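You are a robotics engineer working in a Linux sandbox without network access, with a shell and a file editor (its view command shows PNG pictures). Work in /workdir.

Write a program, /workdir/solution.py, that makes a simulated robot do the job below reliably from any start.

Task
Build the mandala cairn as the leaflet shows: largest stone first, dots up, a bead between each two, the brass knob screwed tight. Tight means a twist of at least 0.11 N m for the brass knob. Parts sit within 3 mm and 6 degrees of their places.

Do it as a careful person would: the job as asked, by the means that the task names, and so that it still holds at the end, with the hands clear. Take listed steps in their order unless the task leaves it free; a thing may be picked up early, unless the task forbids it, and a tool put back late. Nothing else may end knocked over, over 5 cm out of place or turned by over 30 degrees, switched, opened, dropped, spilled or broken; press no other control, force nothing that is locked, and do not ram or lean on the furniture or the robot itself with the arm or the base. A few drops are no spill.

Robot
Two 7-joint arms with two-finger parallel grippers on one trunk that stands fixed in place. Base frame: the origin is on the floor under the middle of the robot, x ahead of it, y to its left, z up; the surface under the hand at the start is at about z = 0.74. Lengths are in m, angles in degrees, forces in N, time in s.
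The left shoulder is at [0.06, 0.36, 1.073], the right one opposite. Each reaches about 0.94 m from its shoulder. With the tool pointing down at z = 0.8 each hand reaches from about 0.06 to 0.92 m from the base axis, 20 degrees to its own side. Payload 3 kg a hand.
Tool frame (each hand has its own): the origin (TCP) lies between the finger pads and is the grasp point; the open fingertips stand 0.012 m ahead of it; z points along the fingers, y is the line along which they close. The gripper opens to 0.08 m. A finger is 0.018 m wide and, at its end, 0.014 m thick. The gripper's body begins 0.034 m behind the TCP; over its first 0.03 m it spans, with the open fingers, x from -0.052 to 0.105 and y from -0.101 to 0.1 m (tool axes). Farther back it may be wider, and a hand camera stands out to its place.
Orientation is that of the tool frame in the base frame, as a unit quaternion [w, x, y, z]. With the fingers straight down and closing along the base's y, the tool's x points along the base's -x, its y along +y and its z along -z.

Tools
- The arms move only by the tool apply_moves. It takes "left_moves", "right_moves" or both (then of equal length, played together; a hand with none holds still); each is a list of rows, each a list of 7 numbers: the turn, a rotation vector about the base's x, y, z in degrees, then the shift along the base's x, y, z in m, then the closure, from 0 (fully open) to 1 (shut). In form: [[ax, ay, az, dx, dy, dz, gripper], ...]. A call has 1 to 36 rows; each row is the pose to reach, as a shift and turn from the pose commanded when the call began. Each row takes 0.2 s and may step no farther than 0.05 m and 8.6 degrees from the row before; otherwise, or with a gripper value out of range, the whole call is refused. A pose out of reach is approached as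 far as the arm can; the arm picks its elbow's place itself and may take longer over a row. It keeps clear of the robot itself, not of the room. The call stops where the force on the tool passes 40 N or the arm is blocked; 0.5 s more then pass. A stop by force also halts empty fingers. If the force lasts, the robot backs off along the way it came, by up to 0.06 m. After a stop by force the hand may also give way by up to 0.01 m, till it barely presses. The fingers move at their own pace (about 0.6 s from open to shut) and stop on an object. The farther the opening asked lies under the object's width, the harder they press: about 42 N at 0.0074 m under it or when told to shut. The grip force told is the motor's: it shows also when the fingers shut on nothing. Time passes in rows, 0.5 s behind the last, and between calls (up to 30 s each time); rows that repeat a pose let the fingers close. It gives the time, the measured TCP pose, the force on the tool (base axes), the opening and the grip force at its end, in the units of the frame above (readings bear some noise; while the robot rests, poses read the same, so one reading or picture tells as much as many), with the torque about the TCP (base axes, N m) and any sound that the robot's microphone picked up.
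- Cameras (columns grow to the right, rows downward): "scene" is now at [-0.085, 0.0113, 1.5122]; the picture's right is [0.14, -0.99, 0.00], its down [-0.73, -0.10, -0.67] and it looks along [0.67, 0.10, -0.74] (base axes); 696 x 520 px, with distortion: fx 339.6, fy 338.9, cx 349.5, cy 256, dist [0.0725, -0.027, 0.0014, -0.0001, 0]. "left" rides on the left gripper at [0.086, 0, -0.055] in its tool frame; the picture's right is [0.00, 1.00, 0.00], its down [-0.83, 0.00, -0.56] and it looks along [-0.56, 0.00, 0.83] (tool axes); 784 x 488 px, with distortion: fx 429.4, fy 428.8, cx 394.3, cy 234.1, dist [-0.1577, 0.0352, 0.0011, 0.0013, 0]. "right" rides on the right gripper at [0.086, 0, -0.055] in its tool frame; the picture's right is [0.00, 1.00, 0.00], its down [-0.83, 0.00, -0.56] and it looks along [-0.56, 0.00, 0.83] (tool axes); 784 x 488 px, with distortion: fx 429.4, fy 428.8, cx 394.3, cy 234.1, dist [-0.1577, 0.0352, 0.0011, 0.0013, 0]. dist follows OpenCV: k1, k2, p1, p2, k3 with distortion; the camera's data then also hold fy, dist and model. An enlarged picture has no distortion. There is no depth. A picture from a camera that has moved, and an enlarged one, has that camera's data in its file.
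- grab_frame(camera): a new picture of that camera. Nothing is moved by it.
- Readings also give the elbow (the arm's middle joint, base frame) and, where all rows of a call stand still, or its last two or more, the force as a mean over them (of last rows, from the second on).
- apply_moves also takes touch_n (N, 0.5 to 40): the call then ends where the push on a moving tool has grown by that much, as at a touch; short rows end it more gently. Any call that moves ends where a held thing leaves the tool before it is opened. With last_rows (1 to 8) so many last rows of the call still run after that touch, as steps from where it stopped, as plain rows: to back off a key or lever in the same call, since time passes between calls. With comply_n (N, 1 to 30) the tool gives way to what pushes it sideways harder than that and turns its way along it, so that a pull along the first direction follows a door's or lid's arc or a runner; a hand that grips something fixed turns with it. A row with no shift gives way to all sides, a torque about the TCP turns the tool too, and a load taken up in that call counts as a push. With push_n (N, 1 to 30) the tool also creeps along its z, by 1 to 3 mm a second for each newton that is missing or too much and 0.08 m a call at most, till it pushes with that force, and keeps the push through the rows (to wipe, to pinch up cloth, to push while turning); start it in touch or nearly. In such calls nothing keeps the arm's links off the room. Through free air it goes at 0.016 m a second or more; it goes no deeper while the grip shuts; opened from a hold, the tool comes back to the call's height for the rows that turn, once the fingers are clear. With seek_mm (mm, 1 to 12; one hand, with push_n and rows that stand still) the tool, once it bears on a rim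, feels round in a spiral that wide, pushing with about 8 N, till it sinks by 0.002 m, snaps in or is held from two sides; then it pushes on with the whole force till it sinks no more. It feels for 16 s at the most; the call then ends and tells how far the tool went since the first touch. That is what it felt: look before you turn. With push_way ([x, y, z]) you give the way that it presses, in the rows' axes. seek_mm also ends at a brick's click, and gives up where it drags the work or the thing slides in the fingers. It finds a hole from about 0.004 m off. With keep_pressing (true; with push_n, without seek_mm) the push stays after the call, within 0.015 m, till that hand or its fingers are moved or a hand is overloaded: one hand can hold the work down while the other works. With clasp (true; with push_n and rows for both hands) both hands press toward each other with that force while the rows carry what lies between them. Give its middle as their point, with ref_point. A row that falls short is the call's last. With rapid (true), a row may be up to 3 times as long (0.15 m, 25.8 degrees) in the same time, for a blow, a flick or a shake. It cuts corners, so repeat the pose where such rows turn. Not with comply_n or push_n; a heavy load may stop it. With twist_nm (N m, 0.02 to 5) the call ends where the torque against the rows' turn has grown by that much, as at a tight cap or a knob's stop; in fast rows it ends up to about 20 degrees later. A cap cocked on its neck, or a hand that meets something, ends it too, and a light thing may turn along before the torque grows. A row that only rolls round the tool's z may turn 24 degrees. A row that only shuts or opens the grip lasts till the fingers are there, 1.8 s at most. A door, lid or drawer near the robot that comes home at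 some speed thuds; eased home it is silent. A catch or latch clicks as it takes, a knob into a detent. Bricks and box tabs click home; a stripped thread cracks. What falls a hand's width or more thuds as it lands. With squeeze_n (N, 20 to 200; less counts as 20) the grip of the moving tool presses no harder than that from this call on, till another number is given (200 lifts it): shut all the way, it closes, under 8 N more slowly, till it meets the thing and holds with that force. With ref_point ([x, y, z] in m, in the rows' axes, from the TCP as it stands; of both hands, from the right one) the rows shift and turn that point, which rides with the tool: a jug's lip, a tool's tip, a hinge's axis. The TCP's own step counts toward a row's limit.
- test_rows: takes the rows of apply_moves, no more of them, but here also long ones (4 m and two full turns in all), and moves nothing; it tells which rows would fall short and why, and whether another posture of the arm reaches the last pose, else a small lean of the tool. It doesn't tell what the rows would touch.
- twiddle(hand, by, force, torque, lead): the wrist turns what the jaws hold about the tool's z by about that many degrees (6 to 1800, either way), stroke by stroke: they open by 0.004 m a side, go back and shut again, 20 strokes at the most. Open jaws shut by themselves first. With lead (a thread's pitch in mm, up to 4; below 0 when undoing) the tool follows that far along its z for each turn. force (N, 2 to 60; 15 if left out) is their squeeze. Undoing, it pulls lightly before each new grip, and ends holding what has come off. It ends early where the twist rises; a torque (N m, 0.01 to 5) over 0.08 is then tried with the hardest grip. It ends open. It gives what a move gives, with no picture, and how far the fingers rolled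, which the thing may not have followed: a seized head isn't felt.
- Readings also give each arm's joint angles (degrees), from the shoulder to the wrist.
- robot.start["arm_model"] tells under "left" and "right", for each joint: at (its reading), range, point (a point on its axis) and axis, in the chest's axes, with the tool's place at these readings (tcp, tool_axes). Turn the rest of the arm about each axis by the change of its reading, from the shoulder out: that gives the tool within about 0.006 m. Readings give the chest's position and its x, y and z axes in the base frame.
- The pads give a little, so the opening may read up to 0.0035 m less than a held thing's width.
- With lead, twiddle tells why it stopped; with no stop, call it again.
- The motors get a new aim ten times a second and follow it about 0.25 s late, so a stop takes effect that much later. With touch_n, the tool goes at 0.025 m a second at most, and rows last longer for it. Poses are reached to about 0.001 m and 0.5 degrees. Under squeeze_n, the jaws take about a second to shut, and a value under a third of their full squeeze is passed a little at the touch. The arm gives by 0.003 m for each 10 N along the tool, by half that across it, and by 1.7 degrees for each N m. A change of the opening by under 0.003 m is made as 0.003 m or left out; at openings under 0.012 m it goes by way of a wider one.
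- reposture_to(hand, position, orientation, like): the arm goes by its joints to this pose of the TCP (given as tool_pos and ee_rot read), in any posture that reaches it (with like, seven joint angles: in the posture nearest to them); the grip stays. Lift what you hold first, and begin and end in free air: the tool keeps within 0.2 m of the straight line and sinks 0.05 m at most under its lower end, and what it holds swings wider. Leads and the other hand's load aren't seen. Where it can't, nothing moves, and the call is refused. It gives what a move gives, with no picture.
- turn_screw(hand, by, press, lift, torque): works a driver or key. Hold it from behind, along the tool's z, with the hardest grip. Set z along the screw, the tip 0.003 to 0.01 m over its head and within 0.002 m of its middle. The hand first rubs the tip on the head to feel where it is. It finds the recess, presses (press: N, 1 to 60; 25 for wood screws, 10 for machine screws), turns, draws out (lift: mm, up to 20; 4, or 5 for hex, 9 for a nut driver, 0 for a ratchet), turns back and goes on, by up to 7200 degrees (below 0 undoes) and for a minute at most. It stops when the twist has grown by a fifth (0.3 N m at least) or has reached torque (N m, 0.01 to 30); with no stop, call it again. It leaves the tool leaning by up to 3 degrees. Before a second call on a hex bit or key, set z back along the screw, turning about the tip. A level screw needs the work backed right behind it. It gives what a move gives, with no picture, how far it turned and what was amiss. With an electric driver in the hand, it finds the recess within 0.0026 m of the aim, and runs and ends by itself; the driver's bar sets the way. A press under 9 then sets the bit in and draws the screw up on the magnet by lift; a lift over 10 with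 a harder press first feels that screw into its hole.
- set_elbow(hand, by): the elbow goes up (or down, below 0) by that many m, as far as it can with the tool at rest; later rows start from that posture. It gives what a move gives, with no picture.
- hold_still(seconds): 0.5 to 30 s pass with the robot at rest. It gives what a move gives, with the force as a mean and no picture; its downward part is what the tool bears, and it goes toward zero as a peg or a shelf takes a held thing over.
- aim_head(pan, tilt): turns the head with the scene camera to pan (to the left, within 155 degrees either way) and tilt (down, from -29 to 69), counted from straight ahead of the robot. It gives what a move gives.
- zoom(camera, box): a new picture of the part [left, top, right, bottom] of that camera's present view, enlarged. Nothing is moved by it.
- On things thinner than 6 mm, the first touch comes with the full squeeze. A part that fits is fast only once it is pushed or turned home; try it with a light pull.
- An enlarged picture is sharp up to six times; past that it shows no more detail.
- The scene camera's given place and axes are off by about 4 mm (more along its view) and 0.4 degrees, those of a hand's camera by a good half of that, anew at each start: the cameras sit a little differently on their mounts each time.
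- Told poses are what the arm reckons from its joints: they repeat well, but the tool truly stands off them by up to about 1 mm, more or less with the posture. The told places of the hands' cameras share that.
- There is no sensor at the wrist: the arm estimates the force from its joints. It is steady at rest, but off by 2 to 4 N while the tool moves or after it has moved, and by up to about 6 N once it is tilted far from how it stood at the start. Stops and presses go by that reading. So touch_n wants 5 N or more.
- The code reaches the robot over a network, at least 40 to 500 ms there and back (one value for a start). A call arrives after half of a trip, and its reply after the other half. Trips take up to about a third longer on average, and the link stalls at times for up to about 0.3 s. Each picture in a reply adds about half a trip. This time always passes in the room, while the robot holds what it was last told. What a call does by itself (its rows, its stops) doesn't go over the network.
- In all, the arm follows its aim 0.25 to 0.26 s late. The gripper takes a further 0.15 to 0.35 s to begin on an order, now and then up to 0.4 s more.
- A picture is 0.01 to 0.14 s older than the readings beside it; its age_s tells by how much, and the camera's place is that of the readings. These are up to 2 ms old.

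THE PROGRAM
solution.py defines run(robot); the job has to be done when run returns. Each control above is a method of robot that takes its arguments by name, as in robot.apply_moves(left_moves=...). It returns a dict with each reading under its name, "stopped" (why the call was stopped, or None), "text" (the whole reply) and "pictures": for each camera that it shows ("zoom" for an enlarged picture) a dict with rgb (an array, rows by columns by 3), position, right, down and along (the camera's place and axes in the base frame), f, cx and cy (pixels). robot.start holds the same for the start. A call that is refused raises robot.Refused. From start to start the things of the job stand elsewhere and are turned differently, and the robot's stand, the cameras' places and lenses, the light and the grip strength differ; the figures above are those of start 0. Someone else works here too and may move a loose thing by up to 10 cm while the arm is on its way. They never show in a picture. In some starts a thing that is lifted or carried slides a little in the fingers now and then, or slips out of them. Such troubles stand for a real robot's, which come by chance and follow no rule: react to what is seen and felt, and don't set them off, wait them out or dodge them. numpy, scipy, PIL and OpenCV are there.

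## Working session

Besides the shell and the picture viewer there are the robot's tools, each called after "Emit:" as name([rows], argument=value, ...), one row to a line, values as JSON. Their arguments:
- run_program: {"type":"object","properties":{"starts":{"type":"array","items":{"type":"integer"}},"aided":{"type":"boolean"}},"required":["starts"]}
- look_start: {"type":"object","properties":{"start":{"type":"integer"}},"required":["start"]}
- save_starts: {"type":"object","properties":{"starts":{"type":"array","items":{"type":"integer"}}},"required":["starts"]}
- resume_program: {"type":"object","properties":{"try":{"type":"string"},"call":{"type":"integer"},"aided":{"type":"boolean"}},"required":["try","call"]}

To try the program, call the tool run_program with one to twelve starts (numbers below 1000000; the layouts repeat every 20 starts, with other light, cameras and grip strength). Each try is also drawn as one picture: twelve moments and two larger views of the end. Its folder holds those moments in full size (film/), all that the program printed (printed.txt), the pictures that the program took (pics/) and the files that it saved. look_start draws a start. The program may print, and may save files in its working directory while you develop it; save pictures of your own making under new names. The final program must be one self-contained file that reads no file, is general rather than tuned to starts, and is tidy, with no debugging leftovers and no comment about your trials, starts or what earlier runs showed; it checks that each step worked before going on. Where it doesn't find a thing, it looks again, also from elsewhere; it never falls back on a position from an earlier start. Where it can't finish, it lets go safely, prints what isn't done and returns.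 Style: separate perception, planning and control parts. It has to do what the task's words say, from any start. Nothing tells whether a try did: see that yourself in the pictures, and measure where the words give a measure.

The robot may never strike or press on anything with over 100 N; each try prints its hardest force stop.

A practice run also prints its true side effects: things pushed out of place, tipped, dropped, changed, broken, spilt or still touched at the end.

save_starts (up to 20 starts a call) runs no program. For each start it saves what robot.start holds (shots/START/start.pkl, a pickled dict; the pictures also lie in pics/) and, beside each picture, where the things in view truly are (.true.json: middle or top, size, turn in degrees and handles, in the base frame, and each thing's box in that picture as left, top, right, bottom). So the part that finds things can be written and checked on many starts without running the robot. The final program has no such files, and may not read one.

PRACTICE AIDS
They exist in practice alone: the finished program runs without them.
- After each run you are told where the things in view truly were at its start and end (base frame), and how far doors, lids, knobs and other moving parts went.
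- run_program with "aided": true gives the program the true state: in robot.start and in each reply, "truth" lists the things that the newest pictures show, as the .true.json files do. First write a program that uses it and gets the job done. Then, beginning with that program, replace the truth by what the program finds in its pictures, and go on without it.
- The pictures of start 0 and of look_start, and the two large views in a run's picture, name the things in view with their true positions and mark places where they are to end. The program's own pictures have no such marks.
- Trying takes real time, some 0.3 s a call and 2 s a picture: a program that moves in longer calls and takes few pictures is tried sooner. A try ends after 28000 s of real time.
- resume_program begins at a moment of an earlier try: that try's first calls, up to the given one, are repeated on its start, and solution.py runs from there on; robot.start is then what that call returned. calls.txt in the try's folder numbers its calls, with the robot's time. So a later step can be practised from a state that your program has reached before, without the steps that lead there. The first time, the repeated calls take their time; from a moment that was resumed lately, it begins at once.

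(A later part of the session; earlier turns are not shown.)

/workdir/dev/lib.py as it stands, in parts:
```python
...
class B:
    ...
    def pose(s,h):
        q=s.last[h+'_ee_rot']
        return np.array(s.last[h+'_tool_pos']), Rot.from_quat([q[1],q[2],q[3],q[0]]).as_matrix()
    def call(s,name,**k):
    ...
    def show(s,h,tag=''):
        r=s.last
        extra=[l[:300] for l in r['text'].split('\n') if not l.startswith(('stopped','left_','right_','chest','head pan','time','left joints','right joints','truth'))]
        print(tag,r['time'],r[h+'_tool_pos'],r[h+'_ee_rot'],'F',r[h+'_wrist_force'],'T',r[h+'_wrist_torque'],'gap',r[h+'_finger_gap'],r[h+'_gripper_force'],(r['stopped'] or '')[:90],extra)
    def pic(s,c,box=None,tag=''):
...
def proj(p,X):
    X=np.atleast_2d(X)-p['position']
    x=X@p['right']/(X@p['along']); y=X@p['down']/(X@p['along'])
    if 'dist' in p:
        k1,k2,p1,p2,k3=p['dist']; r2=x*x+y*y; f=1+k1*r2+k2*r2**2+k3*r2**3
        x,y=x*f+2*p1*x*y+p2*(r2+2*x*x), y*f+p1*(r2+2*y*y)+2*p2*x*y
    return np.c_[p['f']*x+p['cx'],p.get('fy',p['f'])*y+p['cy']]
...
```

View /workdir/pics/a.png

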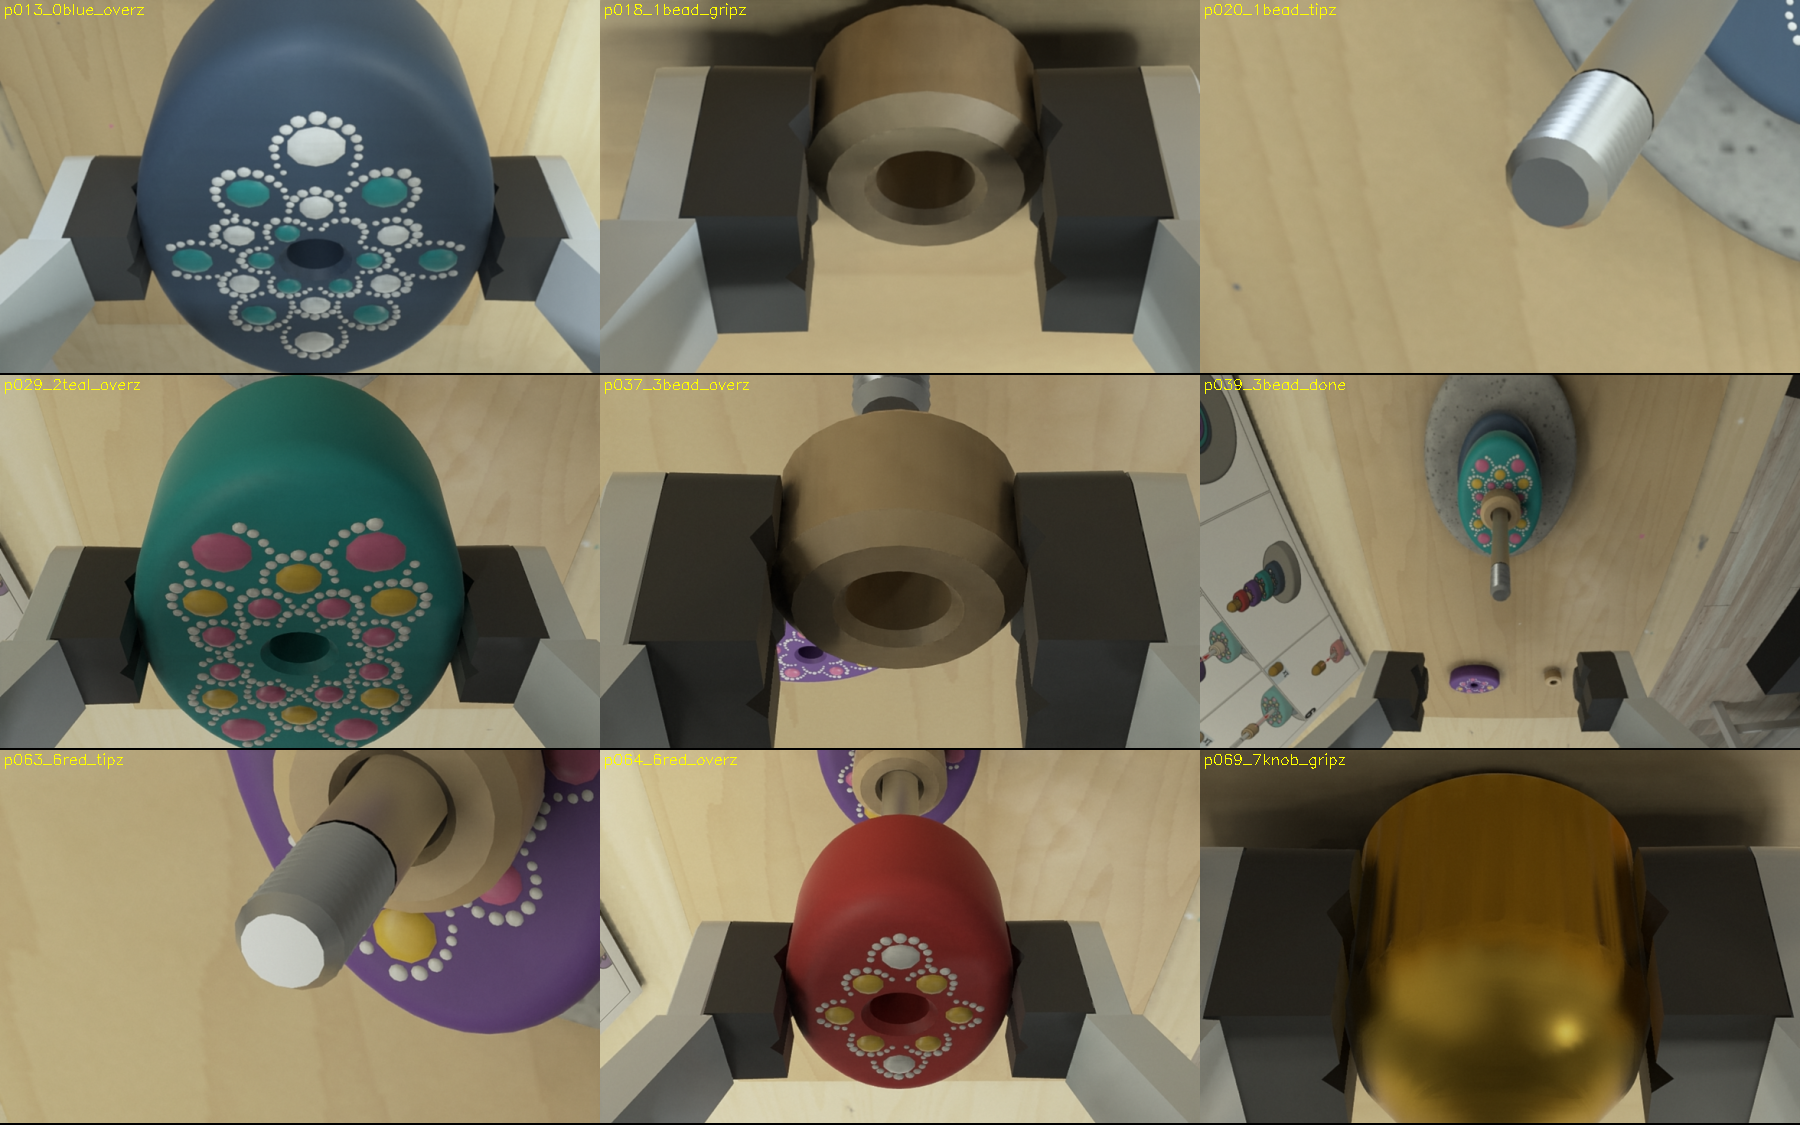

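```bash
cd /workdir; mkdir -p src; cat > src/p0_head.py <<'E'
"""Build the mandala cairn: four stones and three beads on the rod, then the brass knob.

Perception fits the known shapes of the parts to the edges in the hand cameras' pictures.
Planning chooses grips and viewpoints. Control moves the arms and checks each step.
Lengths are in metres and angles in degrees unless a name says otherwise.
"""
from dataclasses import dataclass, field

import cv2
import numpy as np
from scipy.spatial.transform import Rotation

MM = 0.001
UP = np.array([0.0, 0.0, 1.0])


# ======================================================================================
# Geometry and the shapes of the kit
# ======================================================================================

def turn(axis, degrees):
    return Rotation.from_rotvec(np.asarray(axis, float) * degrees, degrees=True).as_matrix()


def wrap(degrees, period=360.0):
    return (degrees + period / 2) % period - period / 2


def heading(vector):
    return float(np.degrees(np.arctan2(vector[1], vector[0])))


def level(degrees):
    """The horizontal unit vector with this heading."""
    return turn(UP, degrees)[:, 0]


@dataclass
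class Pose:
    p: np.ndarray
    R: np.ndarray = field(default_factory=lambda: np.eye(3))

    def apply(self, points):
        return np.asarray(points) @ self.R.T + self.p

    def __matmul__(self, other):
        return Pose(self.apply(other.p), self.R @ other.R)

    def inverse(self):
        return Pose(-self.R.T @ self.p, self.R.T)

    def shifted(self, shift):
        return Pose(self.p + shift, self.R)

    @property
    def yaw(self):
        return heading(self.R[:, 0])

    @property
    def tilt(self):
        return float(np.degrees(np.arccos(np.clip(self.R[2, 2], -1, 1))))


def ring(a, b, z, count=48):
    t = np.linspace(0, 2 * np.pi, count, endpoint=False)
    return np.column_stack([a * np.cos(t), b * np.sin(t), np.full(count, z)])


@dataclass
class Shape:
    """A convex body round its own z axis, with its middle at the origin."""
    name: str
    colour: str
    length: float
    width: float
    height: float
    hull: np.ndarray
    rims: tuple = ()            # (radius, z) of the circles that show on its top

    @property
    def is_round(self):
        return self.length == self.width


def pebble(name, colour, length, width, height, edge, rims=()):
    """An elliptic slab with rounded edges; sizes in millimetres."""
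    rings = []
    for t in np.radians([0, 22, 45, 68, 90]):
        inset, z = edge * (1 - np.cos(t)), height / 2 - edge * (1 - np.sin(t))
        rings += [ring(length / 2 - inset, width / 2 - inset, side * z, 72) for side in (-1, 1)]
    return Shape(name, colour, length * MM, width * MM, height * MM, np.vstack(rings) * MM,
                 tuple((r * MM, z * MM) for r, z in rims))


def lathed(name, colour, profile, rims=()):
    """A turned part from its (radius, z) profile; sizes in millimetres."""
    hull = np.vstack([ring(r, r, z) for r, z in profile]) * MM
    size = 2 * max(r for r, _ in profile) * MM
    return Shape(name, colour, size, size, float(np.ptp(hull[:, 2])), hull,
                 tuple((r * MM, z * MM) for r, z in rims))


def stone(colour, length, width, height):
    return pebble(f"{colour} stone", colour, length, width, height, 4.0, [(4.7, height / 2 - 1.3)])


BLUE, TEAL = stone("blue", 88, 56, 20), stone("teal", 76, 49, 19)
PURPLE, RED = stone("purple", 64, 42, 18), stone("red", 52, 35, 17)
BEAD = lathed("bead", "wood", [(9, -7), (11, -5), (11, 5), (9, 7)], [(9, 7), (5.7, 7), (4.6, 6)])
KNOB = lathed("brass knob", "brass", [(12.2, -13), (12.2, 2)]
              + [(12.2 * np.cos(t), 2 + 11 * np.sin(t)) for t in np.radians(range(10, 91, 10))])
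FOOT = pebble("foot", "grey", 160, 110, 28, 5.0)
ROD_END = lathed("rod", "steel", [(4, -8), (4, 7), (3, 8)], [(3, 8)])
ROD_LENGTH = 0.129              # from the foot's top to the rod's tip
THREAD_PITCH = 1.25             # mm
STACK = (BLUE, BEAD, TEAL, BEAD, PURPLE, BEAD, RED)
E
cat > src/p1_fit.py <<'E'


# ======================================================================================
# Perception: pictures, and fitting a shape to their edges
# ======================================================================================

class View:
    """One picture with its camera. The camera's frame is right, down, along."""

    def __init__(self, picture, correction=None):
        axes = np.column_stack([picture[k] for k in ("right", "down", "along")])
        self.told = Pose(np.array(picture["position"], float), Rotation.from_matrix(axes).as_matrix())
        self.camera = self.told @ correction if correction else self.told
        self.rgb = picture["rgb"]
        self.size = np.array(self.rgb.shape[1::-1])
        self.f = np.array([picture["f"], picture.get("fy", picture["f"])])
        self.centre = np.array([picture["cx"], picture["cy"]])
        self.dist = np.array(picture.get("dist", np.zeros(5)), float)
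        self.hidden = np.zeros(self.rgb.shape[:2], np.uint8)
        self._tones, self._slopes = {}, {}

    def project(self, points):
        local = (np.asarray(points) - self.camera.p) @ self.camera.R
        x, y = np.moveaxis(local[..., :2] / np.maximum(local[..., 2:], 0.01), -1, 0)
        k1, k2, p1, p2, k3 = self.dist
        r2 = np.minimum(x * x + y * y, 2.5)
        radial = 1 + r2 * (k1 + r2 * (k2 + r2 * k3))
        bent = np.stack([x * radial + 2 * p1 * x * y + p2 * (r2 + 2 * x * x),
                         y * radial + 2 * p2 * x * y + p1 * (r2 + 2 * y * y)], -1)
        return bent * self.f + self.centre

    def on_plane(self, pixels, z):
        """Where the rays through these pixels meet the level plane at height z."""
        flat = (np.reshape(pixels, (-1, 1, 2)) - self.centre) / self.f
        flat = cv2.undistortPoints(flat.astype(float), np.eye(3), self.dist).reshape(-1, 2)
        rays = np.column_stack([flat, np.ones(len(flat))]) @ self.camera.R.T
        return self.camera.p + rays * ((z - self.camera.p[2]) / np.minimum(rays[:, 2:], -0.05))

    def scale(self, point):
        """Pixels for a metre at this point."""
        return self.f[0] / max(float((point - self.camera.p) @ self.camera.R[:, 2]), 0.01)

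    def hide(self, points):
        """Mark what lies behind the convex body with these corners as not seen."""
        outline = cv2.convexHull(np.clip(self.project(points), -4000, 4000).astype(np.int32))
        cv2.fillConvexPoly(self.hidden, outline, 1)

    def shows(self, pixels, margin=3):
        inside = np.all((pixels >= margin) & (pixels < self.size - 1 - margin), axis=-1)
        at = np.clip(pixels, 0, self.size - 1).astype(int)
        return inside & (self.hidden[at[..., 1], at[..., 0]] == 0)

    def tones(self, blur):
        """Log brightness and the log ratios red/green and blue/green, which shade leaves alone."""
        if blur not in self._tones:
            logs = np.log(cv2.GaussianBlur(self.rgb.astype(np.float32), (0, 0), blur) + 8)
            r, g, b = cv2.split(logs)
            self._tones[blur] = cv2.merge([(r + g + b) / 3, r - g, b - g])
        return self._tones[blur]

    def steepness(self, pixels, normals, blur):
        """How large a step in tone the picture makes across these places."""
        if blur not in self._slopes:
            smooth = cv2.GaussianBlur(self.rgb.astype(np.float32), (0, 0), blur)
            gain = blur * 2.5 / 8 / (cv2.GaussianBlur(smooth, (0, 0), 2 * blur + 1) + 12)
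            self._slopes[blur] = [cv2.Sobel(smooth, -1, *order) * gain for order in ((1, 0), (0, 1))]
        grid = np.ascontiguousarray(pixels, np.float32)
        along_x, along_y = (cv2.remap(s, grid, None, cv2.INTER_LINEAR) for s in self._slopes[blur])
        step = along_x * normals[:, None, None, 0] + along_y * normals[:, None, None, 1]
        grey = step.mean(-1, keepdims=True)
        return np.sqrt(grey[..., 0] ** 2 + 3 * np.sum((step - grey) ** 2, -1))


def unit_normals(tangents):
    normals = np.column_stack([tangents[:, 1], -tangents[:, 0]])
    return normals / np.maximum(np.linalg.norm(normals, axis=1, keepdims=True), 1e-9)


def edges_of(shape, pose, view, count=100):
    """Points of the shape that make edges in the view, and the edges' normals there."""
    pixels = view.project(pose.apply(shape.hull))
    order = cv2.convexHull(pixels.astype(np.float32), returnPoints=False).ravel()
    order = np.append(order, order[0])
    run = np.append(0, np.cumsum(np.linalg.norm(np.diff(pixels[order], axis=0), axis=1)))
    marks = np.linspace(0, run[-1], count, endpoint=False)
    curves = [np.column_stack([np.interp(marks, run, column) for column in shape.hull[order].T])]
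    eye = pose.inverse().apply(view.camera.p)
    if eye[2] > 0.25 * np.linalg.norm(eye):
        curves += [ring(r, r, z, count // 3) for r, z in shape.rims]
    normals = []
    for curve in curves:
        pixels = view.project(pose.apply(curve))
        normals.append(unit_normals(np.roll(pixels, -1, 0) - np.roll(pixels, 1, 0)))
    points, normals = np.vstack(curves), np.vstack(normals)
    seen = view.shows(view.project(pose.apply(points)))
    return points[seen], normals[seen]


def blur_for(pixels):
    """The smoothing that suits a search in steps of so many pixels."""
    return float(min((1.0, 1.5, 2.5, 4.0, 6.0), key=lambda blur: abs(blur - pixels)))


def edge_score(shape, pose, views, shifts, step):
    """For each shift of the pose: how well the shape's edges lie on edges of the pictures (0 to 1)."""
    total, count = np.zeros(len(shifts)), 0
    for view in views:
        points, normals = edges_of(shape, pose, view, 66)
        if len(points):
            pixels = view.project(pose.apply(points)[:, None] + shifts)
            steep = view.steepness(pixels, normals, blur_for(0.6 * step * view.scale(pose.p)))
            total += np.sum(steep / (steep + 0.12), axis=0)
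            count += len(points)
    return total / max(count, 1)


def search(shape, pose, views, reach, step, axes=np.eye(3)):
    """The best pose on a grid of shifts, out to reach along each of the axes, and its score."""
    ticks = [np.arange(-round(r / step), round(r / step) + 1) * step for r in reach]
    shifts = np.stack(np.meshgrid(*ticks), -1).reshape(-1, 3) @ axes.T
    scores = edge_score(shape, pose, views, shifts, step)
    return pose.shifted(shifts[np.argmax(scores)]), float(scores.max())


def nearest_edges(view, pixels, normals, reach):
    """Signed distance in pixels from each point to a clear edge near it, and that edge's clearness."""
    offsets = np.linspace(-reach, reach, 25)
    steep = view.steepness(pixels[:, None] + normals[:, None] * offsets[:, None], normals,
                           blur_for(reach / 6))
    middle, before, after = steep[:, 1:-1], steep[:, :-2], steep[:, 2:]
    clear = middle / (middle + 0.06) * (middle >= before) * (middle > after)
    best = np.argmax(clear * np.exp(-(offsets[1:-1] / reach) ** 2), axis=1)
    at = np.arange(len(best)), best
    bend = np.minimum(before[at] + after[at] - 2 * middle[at], -1e-6)
    between = np.clip(0.5 * (before[at] - after[at]) / bend, -0.5, 0.5)
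    return offsets[1:-1][best] + between * (offsets[1] - offsets[0]), clear[at]


def nudged(pose, change):
    return Pose(pose.p + change[:3], Rotation.from_rotvec(change[3:]).as_matrix() @ pose.R)


def fit(shape, pose, views, doubt, reach=2 * MM, edges=edges_of):
    """Pull the pose onto the pictures' edges.

    doubt gives how far the first pose may be off: three shifts and three turns about the base's
    axes. Returns the pose and the share of the shape's edges that the pictures bear out.
    """
    doubt = np.maximum(np.append(doubt[:3], np.radians(doubt[3:])), 1e-7)
    moved, support = np.zeros(6), 0.0
    for share in (1.0, 1.0, 0.7, 0.5, 0.35, 0.25, 0.2, 0.2):
        slopes, gaps, clearness, widths = [], [], [], []
        for view in views:
            points, normals = edges(shape, pose, view)
            if len(points) < 8:
                continue
            pixels = view.project(pose.apply(points))
            width = max(reach * share * view.scale(pose.p), 3.0)
            gap, clear = nearest_edges(view, pixels, normals, width)
            tried = [view.project(nudged(pose, 1e-5 * e).apply(points)) - pixels for e in np.eye(6)]
            slopes.append(np.einsum("knd,nd->nk", np.array(tried) / 1e-5, normals))
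            gaps.append(gap)
            clearness.append(clear)
            widths.append(np.full(len(gap), width))
        if not slopes:
            return pose, 0.0
        slope, gap, clear, width = (np.concatenate(v) for v in (slopes, gaps, clearness, widths))
        change = np.zeros(6)
        for _ in range(4):
            miss = (gap - slope @ change) / (0.25 * width)
            weight = clear ** 2 / (1 + miss ** 2) / (0.5 * width) ** 2
            normal = slope.T @ (slope * weight[:, None]) + np.diag(doubt ** -2)
            change = np.linalg.solve(normal, slope.T @ (weight * gap) - moved / doubt ** 2)
        pose, moved = nudged(pose, change), moved + change
        support = float(np.mean((np.abs(miss) < 1.5) & (clear > 0.3)))
    return pose, support
E
cat > dev/tools.py <<'E'
import glob,pickle,json,os,sys,numpy as np,cv2,time
from PIL import Image
np.set_printoptions(precision=4,suppress=True,linewidth=170)
SRC=''.join(open(f).read() for f in sorted(glob.glob('/workdir/src/p*.py')))
exec(compile(SRC,'solution','exec'),globals())
def loadp(f):
    d=pickle.load(open(f,'rb')); l=d['last']; p=d['p']
    d['h']=h=min(('left','right'),key=lambda h:np.linalg.norm(np.array(l[h+'_tool_pos'])-p['position']))
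    d['gap']=l[h+'_finger_gap']; return d
def loadpng(f):
    p=json.load(open(f[:-4]+'.json')); p['rgb']=np.array(Image.open(f).convert('RGB')); return p
def draw(view,items,crop=None,size=(600,400),text='',edges=None):
    pts=[]
    for shape,pose in items:
        P,N=(edges or edges_of)(shape,pose,view); pts.append(view.project(pose.apply(P)))
    pts=np.vstack(pts) if pts else np.zeros((0,2))
    if crop is None or not len(pts): lo=np.zeros(2); s=min(size[0]/view.size[0],size[1]/view.size[1])
    else:
        c=(pts.min(0)+pts.max(0))/2; ext=np.ptp(pts,axis=0)*crop+4; s=min(size[0]/ext[0],size[1]/ext[1]); lo=c-np.array(size)/2/s
    im=cv2.warpAffine(view.rgb[:,:,::-1],np.array([[s,0,-lo[0]*s],[0,s,-lo[1]*s]]),size,flags=cv2.INTER_CUBIC)
    for u in (pts-lo)*s: cv2.circle(im,tuple(np.round(u*16).astype(int)),14,(0,255,0),-1,cv2.LINE_AA,4)
    cv2.putText(im,text,(3,14),0,0.45,(0,255,255),1); return im
def sheet(ims,cols,out='/workdir/pics/a.png'):
    ims=list(ims)
    while len(ims)%cols: ims.append(np.zeros_like(ims[0]))
    cv2.imwrite(out,np.vstack([np.hstack(ims[i:i+cols]) for i in range(0,len(ims),cols)]))
SH={'blue':BLUE,'teal':TEAL,'purple':PURPLE,'red':RED,'bead':BEAD,'knob':KNOB,'foot':FOOT}
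E
cat > dev/t1.py <<'E'
exec(open('/workdir/dev/tools.py').read())
TOOL=Pose(np.array([0,.04015,.0935]),Rotation.from_euler('yxz',[34.25,0,-90],degrees=True).as_matrix())
print(TOOL.inverse().p,TOOL.inverse().R.T)
ims=[]
for f in sorted(glob.glob('runs/007_start0/p*_overz.pkl')+glob.glob('runs/007_start0/p*tipz.pkl')):
    d=loadp(f); v=View(d['p']); tool=v.told@TOOL; t0=time.time()
    if 'tipz' in f:
        sh=ROD_END; p0=Pose(np.array([.613,.109,.898])); p,sc=search(sh,p0,[v],[.005,.005,0],.0004)
        p,s=fit(sh,p,[v],[.003,.003,.003,0,0,0],1*MM)
    else:
        sh=[s for k,s in SH.items() if k in f][0]
        p0=Pose(tool.p+UP*(sh.height/2-.016),turn(UP,90))
        p,sc=search(sh,p0,[v],[.004,.004,.006],.0008,v.camera.R)
        p,s=fit(sh,p,[v],[.003,.003,.003,2,4,4],2*MM)
    print(f[-22:],(p.p-p0.p)*1000,round(p.yaw,1),round(p.tilt,1),round(sc,2),round(s,2),round(time.time()-t0,2))
    ims.append(draw(v,[(sh,p)],1.1,(450,400),f[-20:]))
sheet([ims[i] for i in (0,1,2,3,5,7,9,13,14,15,12,8)],4)
E
python3 dev/t1.py
```

```text
[ 0.0858 -0.     -0.0547] [[ 0.      1.      0.    ]
 [-0.8266  0.     -0.5628]
 [-0.5628  0.      0.8266]]
t0/p012_0blue_tipz.pkl [ 1.1217 -0.0993 -2.3005] 0.0 0.0 0.62 0.71 0.19
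0/p013_0blue_overz.pkl [ 1.3236 -0.2945 -1.7691] 90.1 0.3 0.8 0.66 0.14
t0/p020_1bead_tipz.pkl [ 1.0361 -0.4315 -2.2263] 0.0 0.0 0.66 0.71 0.1
0/p021_1bead_overz.pkl [ 1.4319 -0.4409 -2.5225] 89.4 0.4 0.62 0.81 0.2
t0/p028_2teal_tipz.pkl [ 1.2821 -1.0979  2.8464] -0.0 0.0 0.74 0.53 0.09
0/p029_2teal_overz.pkl [ 0.3423 -2.7661  3.6835] 90.4 0.7 0.74 0.73 0.11
t0/p036_3bead_tipz.pkl [ 1.7418 -1.5054  2.7787] -0.0 0.0 0.74 0.53 0.13
0/p037_3bead_overz.pkl [ 0.3177 -2.7466  4.0844] 90.0 0.9 0.72 0.91 0.23
/p047_4purple_tipz.pkl [ 0.8852 -0.2395 -1.9062] 0.0 0.0 0.64 0.72 0.11
p048_4purple_overz.pkl [ 1.4215 -0.3706 -2.8116] 89.5 0.9 0.81 0.72 0.12
t0/p055_5bead_tipz.pkl [ 1.1838 -0.1523 -1.6725] 0.0 0.0 0.7 0.72 0.1
0/p056_5bead_overz.pkl [ 1.4105 -0.3425 -2.3526] 89.2 0.4 0.6 0.83 0.18
rt0/p063_6red_tipz.pkl [ 0.6868 -2.2147  4.3556] -0.0 0.0 0.74 0.71 0.1
t0/p064_6red_overz.pkl [ 0.4181 -3.2091  3.7133] 89.5 1.2 0.84 0.84 0.16
t0/p071_7knob_tipz.pkl [ 1.3957 -1.2784  2.8943] -0.0 0.0 0.81 0.48 0.14
0/p072_7knob_overz.pkl [ 0.5602  7.0825 -3.3926] 90.4 1.0 0.74 0.69 0.16
```

View /workdir/pics/a.png

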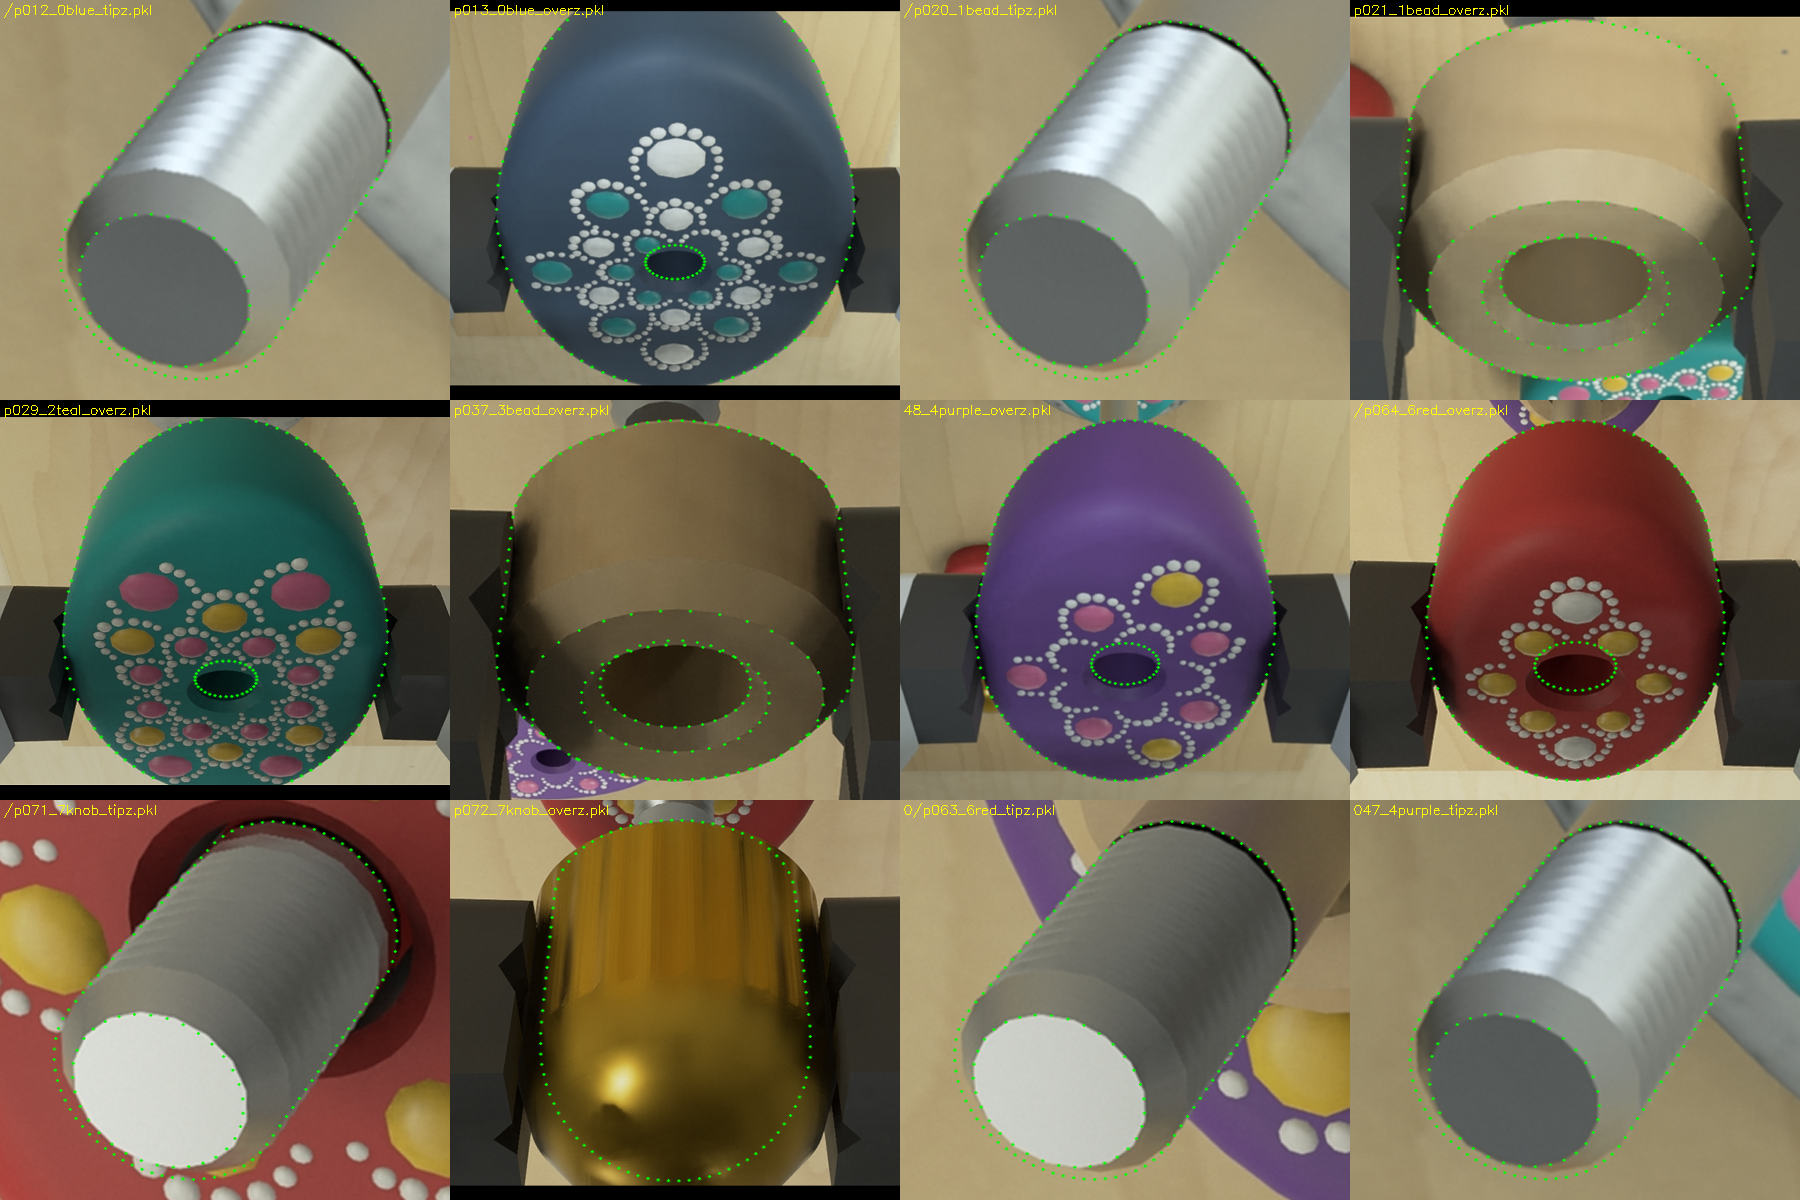

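```bash
cd /workdir; cat > dev/t2.py <<'E'
exec(open('/workdir/dev/tools.py').read())
TOOL=Pose(np.array([0,.04015,.0935]),Rotation.from_euler('yxz',[34.25,0,-90],degrees=True).as_matrix())
# corners read from the bead close-up (left camera): intersect with assumed faces
d=loadp('runs/007_start0/p018_1bead_gripz.pkl'); v=View(d['p']); tool=v.told@TOOL
p0=Pose(tool.p+UP*(-.009)); p,sc=search(BEAD,p0,[v],[.004,.004,.006],.0008,v.camera.R); p,s=fit(BEAD,p,[v],[.003,.003,.003,2,4,4])
b=tool.inverse().apply(p.p); print('bead in tool',b,'tool z',tool.p, d['gap'])
off=b-np.array([0,0,tool.p[2]-0.756]); print(off)
k=784/600
for n,u,ax,val in [('tip in L',(213,67),0,.009),('tip out L',(110,67),0,.009),('back out L',(79,218),0,.009),('back in L',(196,219),0,.009),('far out L',(118,333),0,-.009),('far in L',(208,331),0,-.009),
   ('tip in R',(435,68),0,.009),('tip out R',(536,69),0,.009),('back out R',(574,217),0,.009),('back in R',(456,219),0,.009),('far out R',(533,334),0,-.009),('far in R',(443,331),0,-.009)]:
    ray=TOOL.R.T@np.append((np.array(u)*k-v.centre)/v.f,1); o=TOOL.inverse().p-off
    X=o+ray*(val-o[ax])/ray[ax]; print(n,X*1000,round(abs(X[1])*1000-d['gap']*500,2))
ims=[]
for f in ['runs/007_start0/p000_init.pkl','runs/007_start0/p001_init.pkl']:
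    im=loadp(f)['p']['rgb'][:,:,::-1]
    ims+= [cv2.resize(im[320:488,110:278],None,fx=2.5,fy=2.5,interpolation=cv2.INTER_CUBIC),cv2.resize(im[320:488,520:688],None,fx=2.5,fy=2.5,interpolation=cv2.INTER_CUBIC)]
sheet(ims,4)
E
python3 dev/t2.py
```

```text
bead in tool [-0.0001  0.0014  0.011 ] tool z [0.6533 0.2991 0.7654] 0.0209
[-0.0001  0.0014  0.0016]
tip in L [  9.     -10.1837   8.6446] -0.27
tip out L [  9.     -19.5276   8.6446] 9.08
back out L [  9.     -19.6539  -6.4128] 9.2
back in L [  9.     -10.3948  -6.4996] -0.06
far out L [ -9.     -18.4524  -5.9691] 8.0
far in L [ -9.     -10.4659  -5.7908] 0.02
tip in R [9.     9.9448 8.5303] -0.51
tip out R [ 9.     19.0784  8.4163] 8.63
back out R [ 9.     19.5049 -6.3258] 9.05
back in R [ 9.     10.1467 -6.4996] -0.3
far out R [-9.     18.4235 -6.058 ] 7.97
far in R [-9.     10.4568 -5.7908] 0.01
```

View /workdir/pics/a.png

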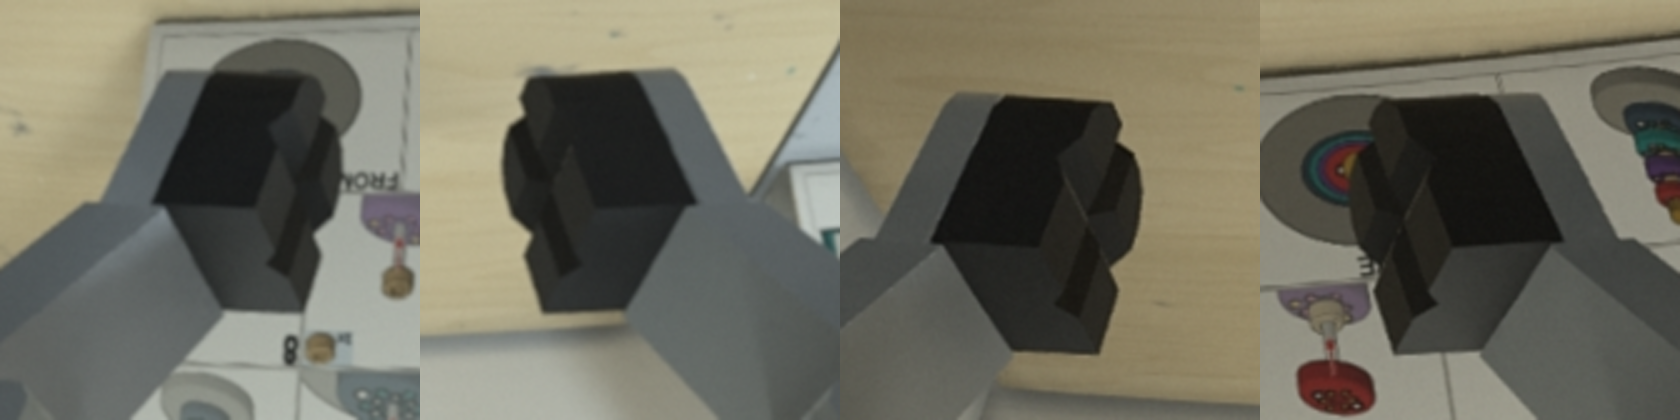

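```bash
cd /workdir; cat > src/p2_hand.py <<'E'


# ======================================================================================
# Perception: the hand as its own camera sees it
# ======================================================================================

CAMERA_IN_TOOL = Pose(np.array([0.0858, 0.0, -0.0547]),
                      Rotation.from_euler("yxz", [34.25, 0, -90], degrees=True).as_matrix().T)

# Straight edges of a finger: two ends each, as x, depth behind the pad's face and z (mm).
FINGER_EDGES = np.array([[(9, 2, 8.7), (9, 12, 8.7)], [(-9, 1, -5.9), (-9, 7, -5.9)],
                         [(-8.5, 0, -5.9), (-4, 0, -5.9)], [(9, 14, -5), (9, 14, 6)],
                         [(9, 9, -5), (9, 9, 7)]]) * MM


def both_fingers(points, gap):
    outward = np.asarray(points) + [0, gap / 2, 0]
    return [outward, outward * [1, -1, 1]]


def finger_edges(gap, pose, view):
    """Like edges_of, for the two fingers at this opening."""
    ends = np.vstack(both_fingers(FINGER_EDGES, gap))
    points = ends[:, :1] + np.linspace(0, 1, 8)[:, None] * (ends[:, 1:] - ends[:, :1])
    pixels = view.project(pose.apply(ends))
    return points.reshape(-1, 3), np.repeat(unit_normals(pixels[:, 1] - pixels[:, 0]), 8, axis=0)


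def hide_fingers(view, tool, gap):
    pad = [(x, y, z) for x in (-10, 10) for y in (-0.7, 15) for z in (-7, 11)]
    shank = [(x, y, z) for x in (-11, 11) for y, z in ((7, -5), (16, -5), (10, -36), (30, -36))]
    for body in (pad, shank):
        for finger in both_fingers(np.array(body) * MM, gap):
            view.hide(tool.apply(finger))


def camera_correction(pictures, gap):
    """How the camera truly sits on its mount, from where its pictures show the open fingers."""
    views = [View(picture) for picture in pictures]
    for view in views:
        view.camera = CAMERA_IN_TOOL
    edges = lambda _, pose, view: finger_edges(gap, pose, view)
    pose, _ = search(None, Pose(np.zeros(3)), views, np.array([6, 6, 7]) * MM, 0.8 * MM,
                     CAMERA_IN_TOOL.R, edges)
    pose, support = fit(None, pose, views, [0.003] * 3 + [0] * 3, 1.2 * MM, edges)
    return Pose(-pose.p @ CAMERA_IN_TOOL.R), support
E
python3 - <<'E'
s=open('/workdir/src/p1_fit.py').read()
s=s.replace('def edge_score(shape, pose, views, shifts, step):','def edge_score(shape, pose, views, shifts, step, edges=edges_of):').replace('points, normals = edges_of(shape, pose, view, 66)','points, normals = edges(shape, pose, view)')
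s=s.replace('step, axes=np.eye(3)):','step, axes=np.eye(3), edges=edges_of):').replace('edge_score(shape, pose, views, shifts, step)\n    return','edge_score(shape, pose, views, shifts, step, edges)\n    return')
s=s.replace('count=100','count=90')
open('/workdir/src/p1_fit.py','w').write(s)
E
cat > dev/t3.py <<'E'
exec(open('/workdir/dev/tools.py').read())
A=[];res=[];ims=[]
for f in sorted(glob.glob('shots/*/start.pkl'),key=lambda f:int(f.split('/')[1])):
    d=pickle.load(open(f,'rb'))
    for h in('left','right'):
        p=d['pictures'][h]; g=d[h+'_finger_gap']
        c,s=camera_correction([p],g); A.append([*(CAMERA_IN_TOOL.R@c.p*1000),s])
        v=View(p); v.camera=CAMERA_IN_TOOL@c
        P,N=finger_edges(g,Pose(np.zeros(3)),v); gap,cl=nearest_edges(v,v.project(P),N,4.)
        res.append(gap.reshape(10,8).mean(1)/v.scale(np.zeros(3))*1000)
        if len(ims)<2 or s<0.7: ims.append(draw(v,[(None,Pose(np.zeros(3)))],1.1,(900,240),f'{f} {h} {s:.2f}',lambda _,p,v:finger_edges(g,p,v)))
A=np.array(A); print(A[:2],A.mean(0),A.std(0),np.abs(A).max(0),A[:,3].min()); print(np.median(res,0),np.std(res,0))
sheet(ims[:6],2)
E
python3 dev/t3.py
```

```text
[[ 0.7807 -1.2855 -2.1062  0.9125]
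 [-2.8287  0.4033  3.9316  0.925 ]] [-0.3989  0.2948  0.1254  0.8975] [1.9637 1.3817 2.1174 0.0498] [5.0613 3.92   5.1717 0.9625] 0.7125
[-0.0504 -0.0165  0.084   0.0693 -0.0888  0.0223 -0.0225 -0.0976 -0.046   0.0557] [0.1007 0.1134 0.1001 0.0476 0.0372 0.0975 0.0848 0.1218 0.0389 0.0285]
```

View /workdir/pics/a.png

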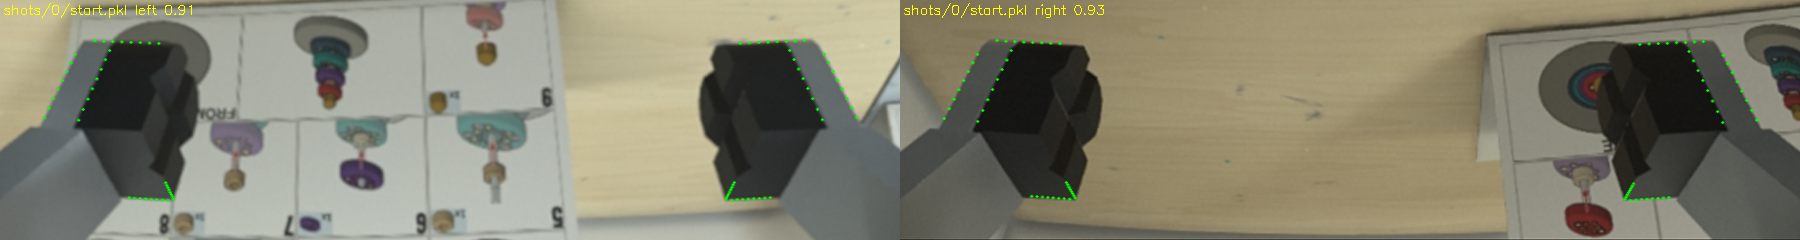

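```bash
cd /workdir; sed -i 's/np.array(\[6, 6, 7\]) \* MM, 0.8 \* MM/np.array([6, 6, 9]) * MM, 0.8 * MM/' src/p2_hand.py; cat >> dev/tools.py <<'E'
def start_corr(s):
    d=pickle.load(open(f'/workdir/shots/{s}/start.pkl','rb'))
    return {h:camera_correction([d['pictures'][h]],d[h+'_finger_gap'])[0] for h in('left','right')}
def mkview(f,C):
    d=loadp(f); v=View(d['p'],C[d['h']]); tool=v.told@CAMERA_IN_TOOL.inverse(); hide_fingers(v,tool,d['gap']); return v,tool,d
E
cat > dev/t4.py <<'E'
exec(open('/workdir/dev/tools.py').read())
from scipy.optimize import least_squares
C=start_corr(0)
def calib(make,x0,items,doubt,tag):
    x=np.array(x0,float); poses=[p for v,p in items]
    for it in range(4):
        sh=make(x); obs=[]
        for i,(v,_) in enumerate(items):
            poses[i],s=fit(sh,poses[i],[v],doubt,1.5*MM)
            P,N=edges_of(sh,poses[i],v,180); u=v.project(poses[i].apply(P)); gap,cl=nearest_edges(v,u,N,max(3,0.0007*v.scale(poses[i].p)))
            which=np.full(len(P),-1)
            for k,(r,z) in enumerate(sh.rims): which[(abs(np.hypot(P[:,0],P[:,1])-r)<1e-9)&(abs(P[:,2]-z)<1e-9)]=k
            cen=np.array([v.project(poses[i].apply([0,0,0 if k<0 else sh.rims[k][1]])) for k in which])
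            e=u+N*gap[:,None]; N=N*np.sign(np.sum((u-cen)*N,1))[:,None]; ok=cl>0.4
            obs.append((e[ok],N[ok],which[ok]))
        n=len(x); D=np.maximum(np.append(doubt[:3],np.radians(doubt[3:])),1e-7)
        def res(z):
            sh=make(z[:n]); out=[(z[:n]-x0)*0.05]
            for i,((v,p0),(e,N,w)) in enumerate(zip(items,obs)):
                ch=z[n+6*i:n+6*i+6]*D; p=nudged(poses[i],ch); r=np.zeros(len(e))
                for k in set(w):
                    pts=sh.hull if k<0 else ring(sh.rims[k][0],sh.rims[k][0],sh.rims[k][1],96)
                    r[w==k]=np.sum(e[w==k]*N[w==k],1)-(N[w==k]@v.project(p.apply(pts)).T).max(1)
                out+=[r/v.scale(p.p)*1000,(p.p-p0.p)/D[:3]*0.3,ch[3:]/D[3:]*0.3]
            return np.concatenate(out)
        r=least_squares(res,np.append(x,np.zeros(6*len(items))),loss='cauchy',f_scale=0.1,max_nfev=12,diff_step=1e-4,x_scale=1.)
        x=r.x[:n]
    print(tag,x,'med',np.median(abs(r.fun)).round(3)); print('   ',[tuple(((p.p-p0.p)*1000).round(1).tolist()) for p,(v,p0) in zip(poses,items)][:9])
    return [draw(v,[(make(x),p)],1.15,(360,330),tag) for (v,_),p in zip(items,poses)]
R7='runs/007_start0/';R6='runs/006_start0/'
ims=[]
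it=[(mkview(f,C)[0],Pose(np.array([.613,.109,.898]))) for f in sorted(glob.glob(R7+'*tipz.pkl'))[:7]]
ims+=calib(lambda x:lathed('r','s',[(x[0],-8+x[3]),(x[0],8-x[2]),(x[1],8)],[(x[1],8)]),[4,3,2,0],it,np.array([.001,.001,.001,0,0,0]),'rod')[:2]
def knob(x): return lathed('k','b',[(x[0]-x[4],-13),(x[0],-13+x[4]),(x[0],x[1])]+[(x[2]*np.cos(t),x[1]+(13-x[1]+x[3])*np.sin(t)) for t in np.radians(range(10,91,10))])
it=[(mkview(f,C)[0],Pose(np.array([.543,-.171,.762]))) for f in glob.glob(R6+'*7knob_[lag]*.pkl')+glob.glob(R7+'*7knob_[lag]*.pkl')]
for f in glob.glob(R6+'*7knob_[no]*.pkl')+glob.glob(R7+'*7knob_[no]*.pkl'):
    v,tool,d=mkview(f,C); it.append((v,Pose(tool.p+UP*(-.0036 if '006' in f else -.002))))
a=calib(knob,[12.4,2,12.4,0,.5],it,np.array([.0004,.0004,.0004,0,.3,.3]),'knob'); ims+=a[1:4]+a[-3:]
for nm,s in (('blue',BLUE),('teal',TEAL),('purple',PURPLE),('red',RED)):
    it=[]
    for f in glob.glob(R7+f'*{nm}_overz.pkl')+glob.glob(R7+f'*{nm}_gripz.pkl')[-1:]:
        v,tool,d=mkview(f,C); it.append((v,Pose(tool.p+UP*(s.height/2-.016),turn(UP,tool.yaw))))
    L,W,H=s.length*1e3,s.width*1e3,s.height*1e3
    ims+=calib(lambda x:pebble('s','b',L+x[3],W+x[4],H,x[0],[(x[1],H/2-x[2])]),[4,4.7,1,0,0],it,np.array([.0005,.0005,.0003,1,.3,.3]),nm)[:1]
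it=[]
for f in glob.glob(R7+f'*bead_overz.pkl')+glob.glob(R7+f'*bead_gripz.pkl'):
    v,tool,d=mkview(f,C); it.append((v,Pose(tool.p+UP*(-.009))))
ims+=calib(lambda x:lathed('b','w',[(x[0],-7),(x[4],-7+x[5]),(x[4],7-x[5]),(x[0],7)],[(x[0],7),(x[1],7),(x[2],7-x[3])]),[9,5.7,4.6,1,11,2],it,np.array([.0005,.0005,.0003,0,.3,.3]),'bead')[:1]
it=[(mkview(f,C)[0],Pose(np.array([.613,.109,.763]),turn(UP,90))) for f in sorted(glob.glob(R7+'*_done.pkl'))[:5]+glob.glob(R7+'*init.pkl')]
ims+=calib(lambda x:pebble('f','g',160+x[1],110+x[2],28,x[0]),[5,0,0],it,np.array([.001,.001,.0005,1,0,0]),'foot')[1:3]
sheet(ims,5)
E
time python3 dev/t4.py
```

```text
rod [3.9907 2.9691 1.8758 0.3907] med 0.024
    [(-0.3, 0.6, -0.4), (-0.3, 0.3, -0.3), (-0.5, 0.3, 2.0), (-0.1, -0.1, 1.9), (-0.5, 0.4, -0.0), (-0.2, 0.5, 0.2), (-0.4, -0.1, 2.0)]
knob [12.3246  0.8018 12.4881  0.5606  1.4934] med 0.059
    [(0.2, 0.3, -0.0), (0.2, 0.3, 0.2), (0.2, -0.1, 0.2), (0.1, 0.1, 0.1), (0.1, 0.2, 0.1), (0.3, 0.2, 0.2), (-0.0, -0.5, 0.4), (0.1, 0.0, 0.2), (0.1, -0.0, 0.2)]
blue [ 3.9518  4.5016  0.9984  2.1612 -0.0255] med 0.025
    [(0.1, -0.1, 0.1), (0.4, -0.3, 0.1)]
teal [ 4.1152  4.4858  1.5653  3.841  -0.9245] med 0.033
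    [(-0.0, 0.0, 0.1), (0.1, 0.0, 0.1)]
purple [ 4.1211  4.5246  1.3303  3.7359 -0.4432] med 0.036
    [(0.1, 0.1, -0.1), (0.0, 0.1, -0.1)]
red [ 4.0677  4.5083  1.0451  3.321  -0.0988] med 0.031
    [(0.0, -0.2, -0.3), (-0.4, 0.1, -0.2)]
bead [ 8.9378  5.5457  4.4739  0.9592 10.9316  1.9735] med 0.021
    [(0.1, 0.9, 0.1), (0.1, 0.9, -0.0), (-0.1, -0.1, 0.3), (-1.0, 0.1, 0.3), (-0.3, 0.1, 0.4), (-1.0, 0.0, 0.7)]
foot [ 4.851  -2.9302 -0.8679] med 0.105
    [(-0.4, 1.8, -0.3), (-0.6, 1.9, -0.2), (0.9, -0.5, 0.0), (0.9, -0.6, 0.1), (-0.5, 1.7, -0.2), (-1.3, -1.9, -0.3), (-2.3, 2.0, -0.5)]
real	0m25.165s
user	0m36.915s
sys	0m0.790s
```

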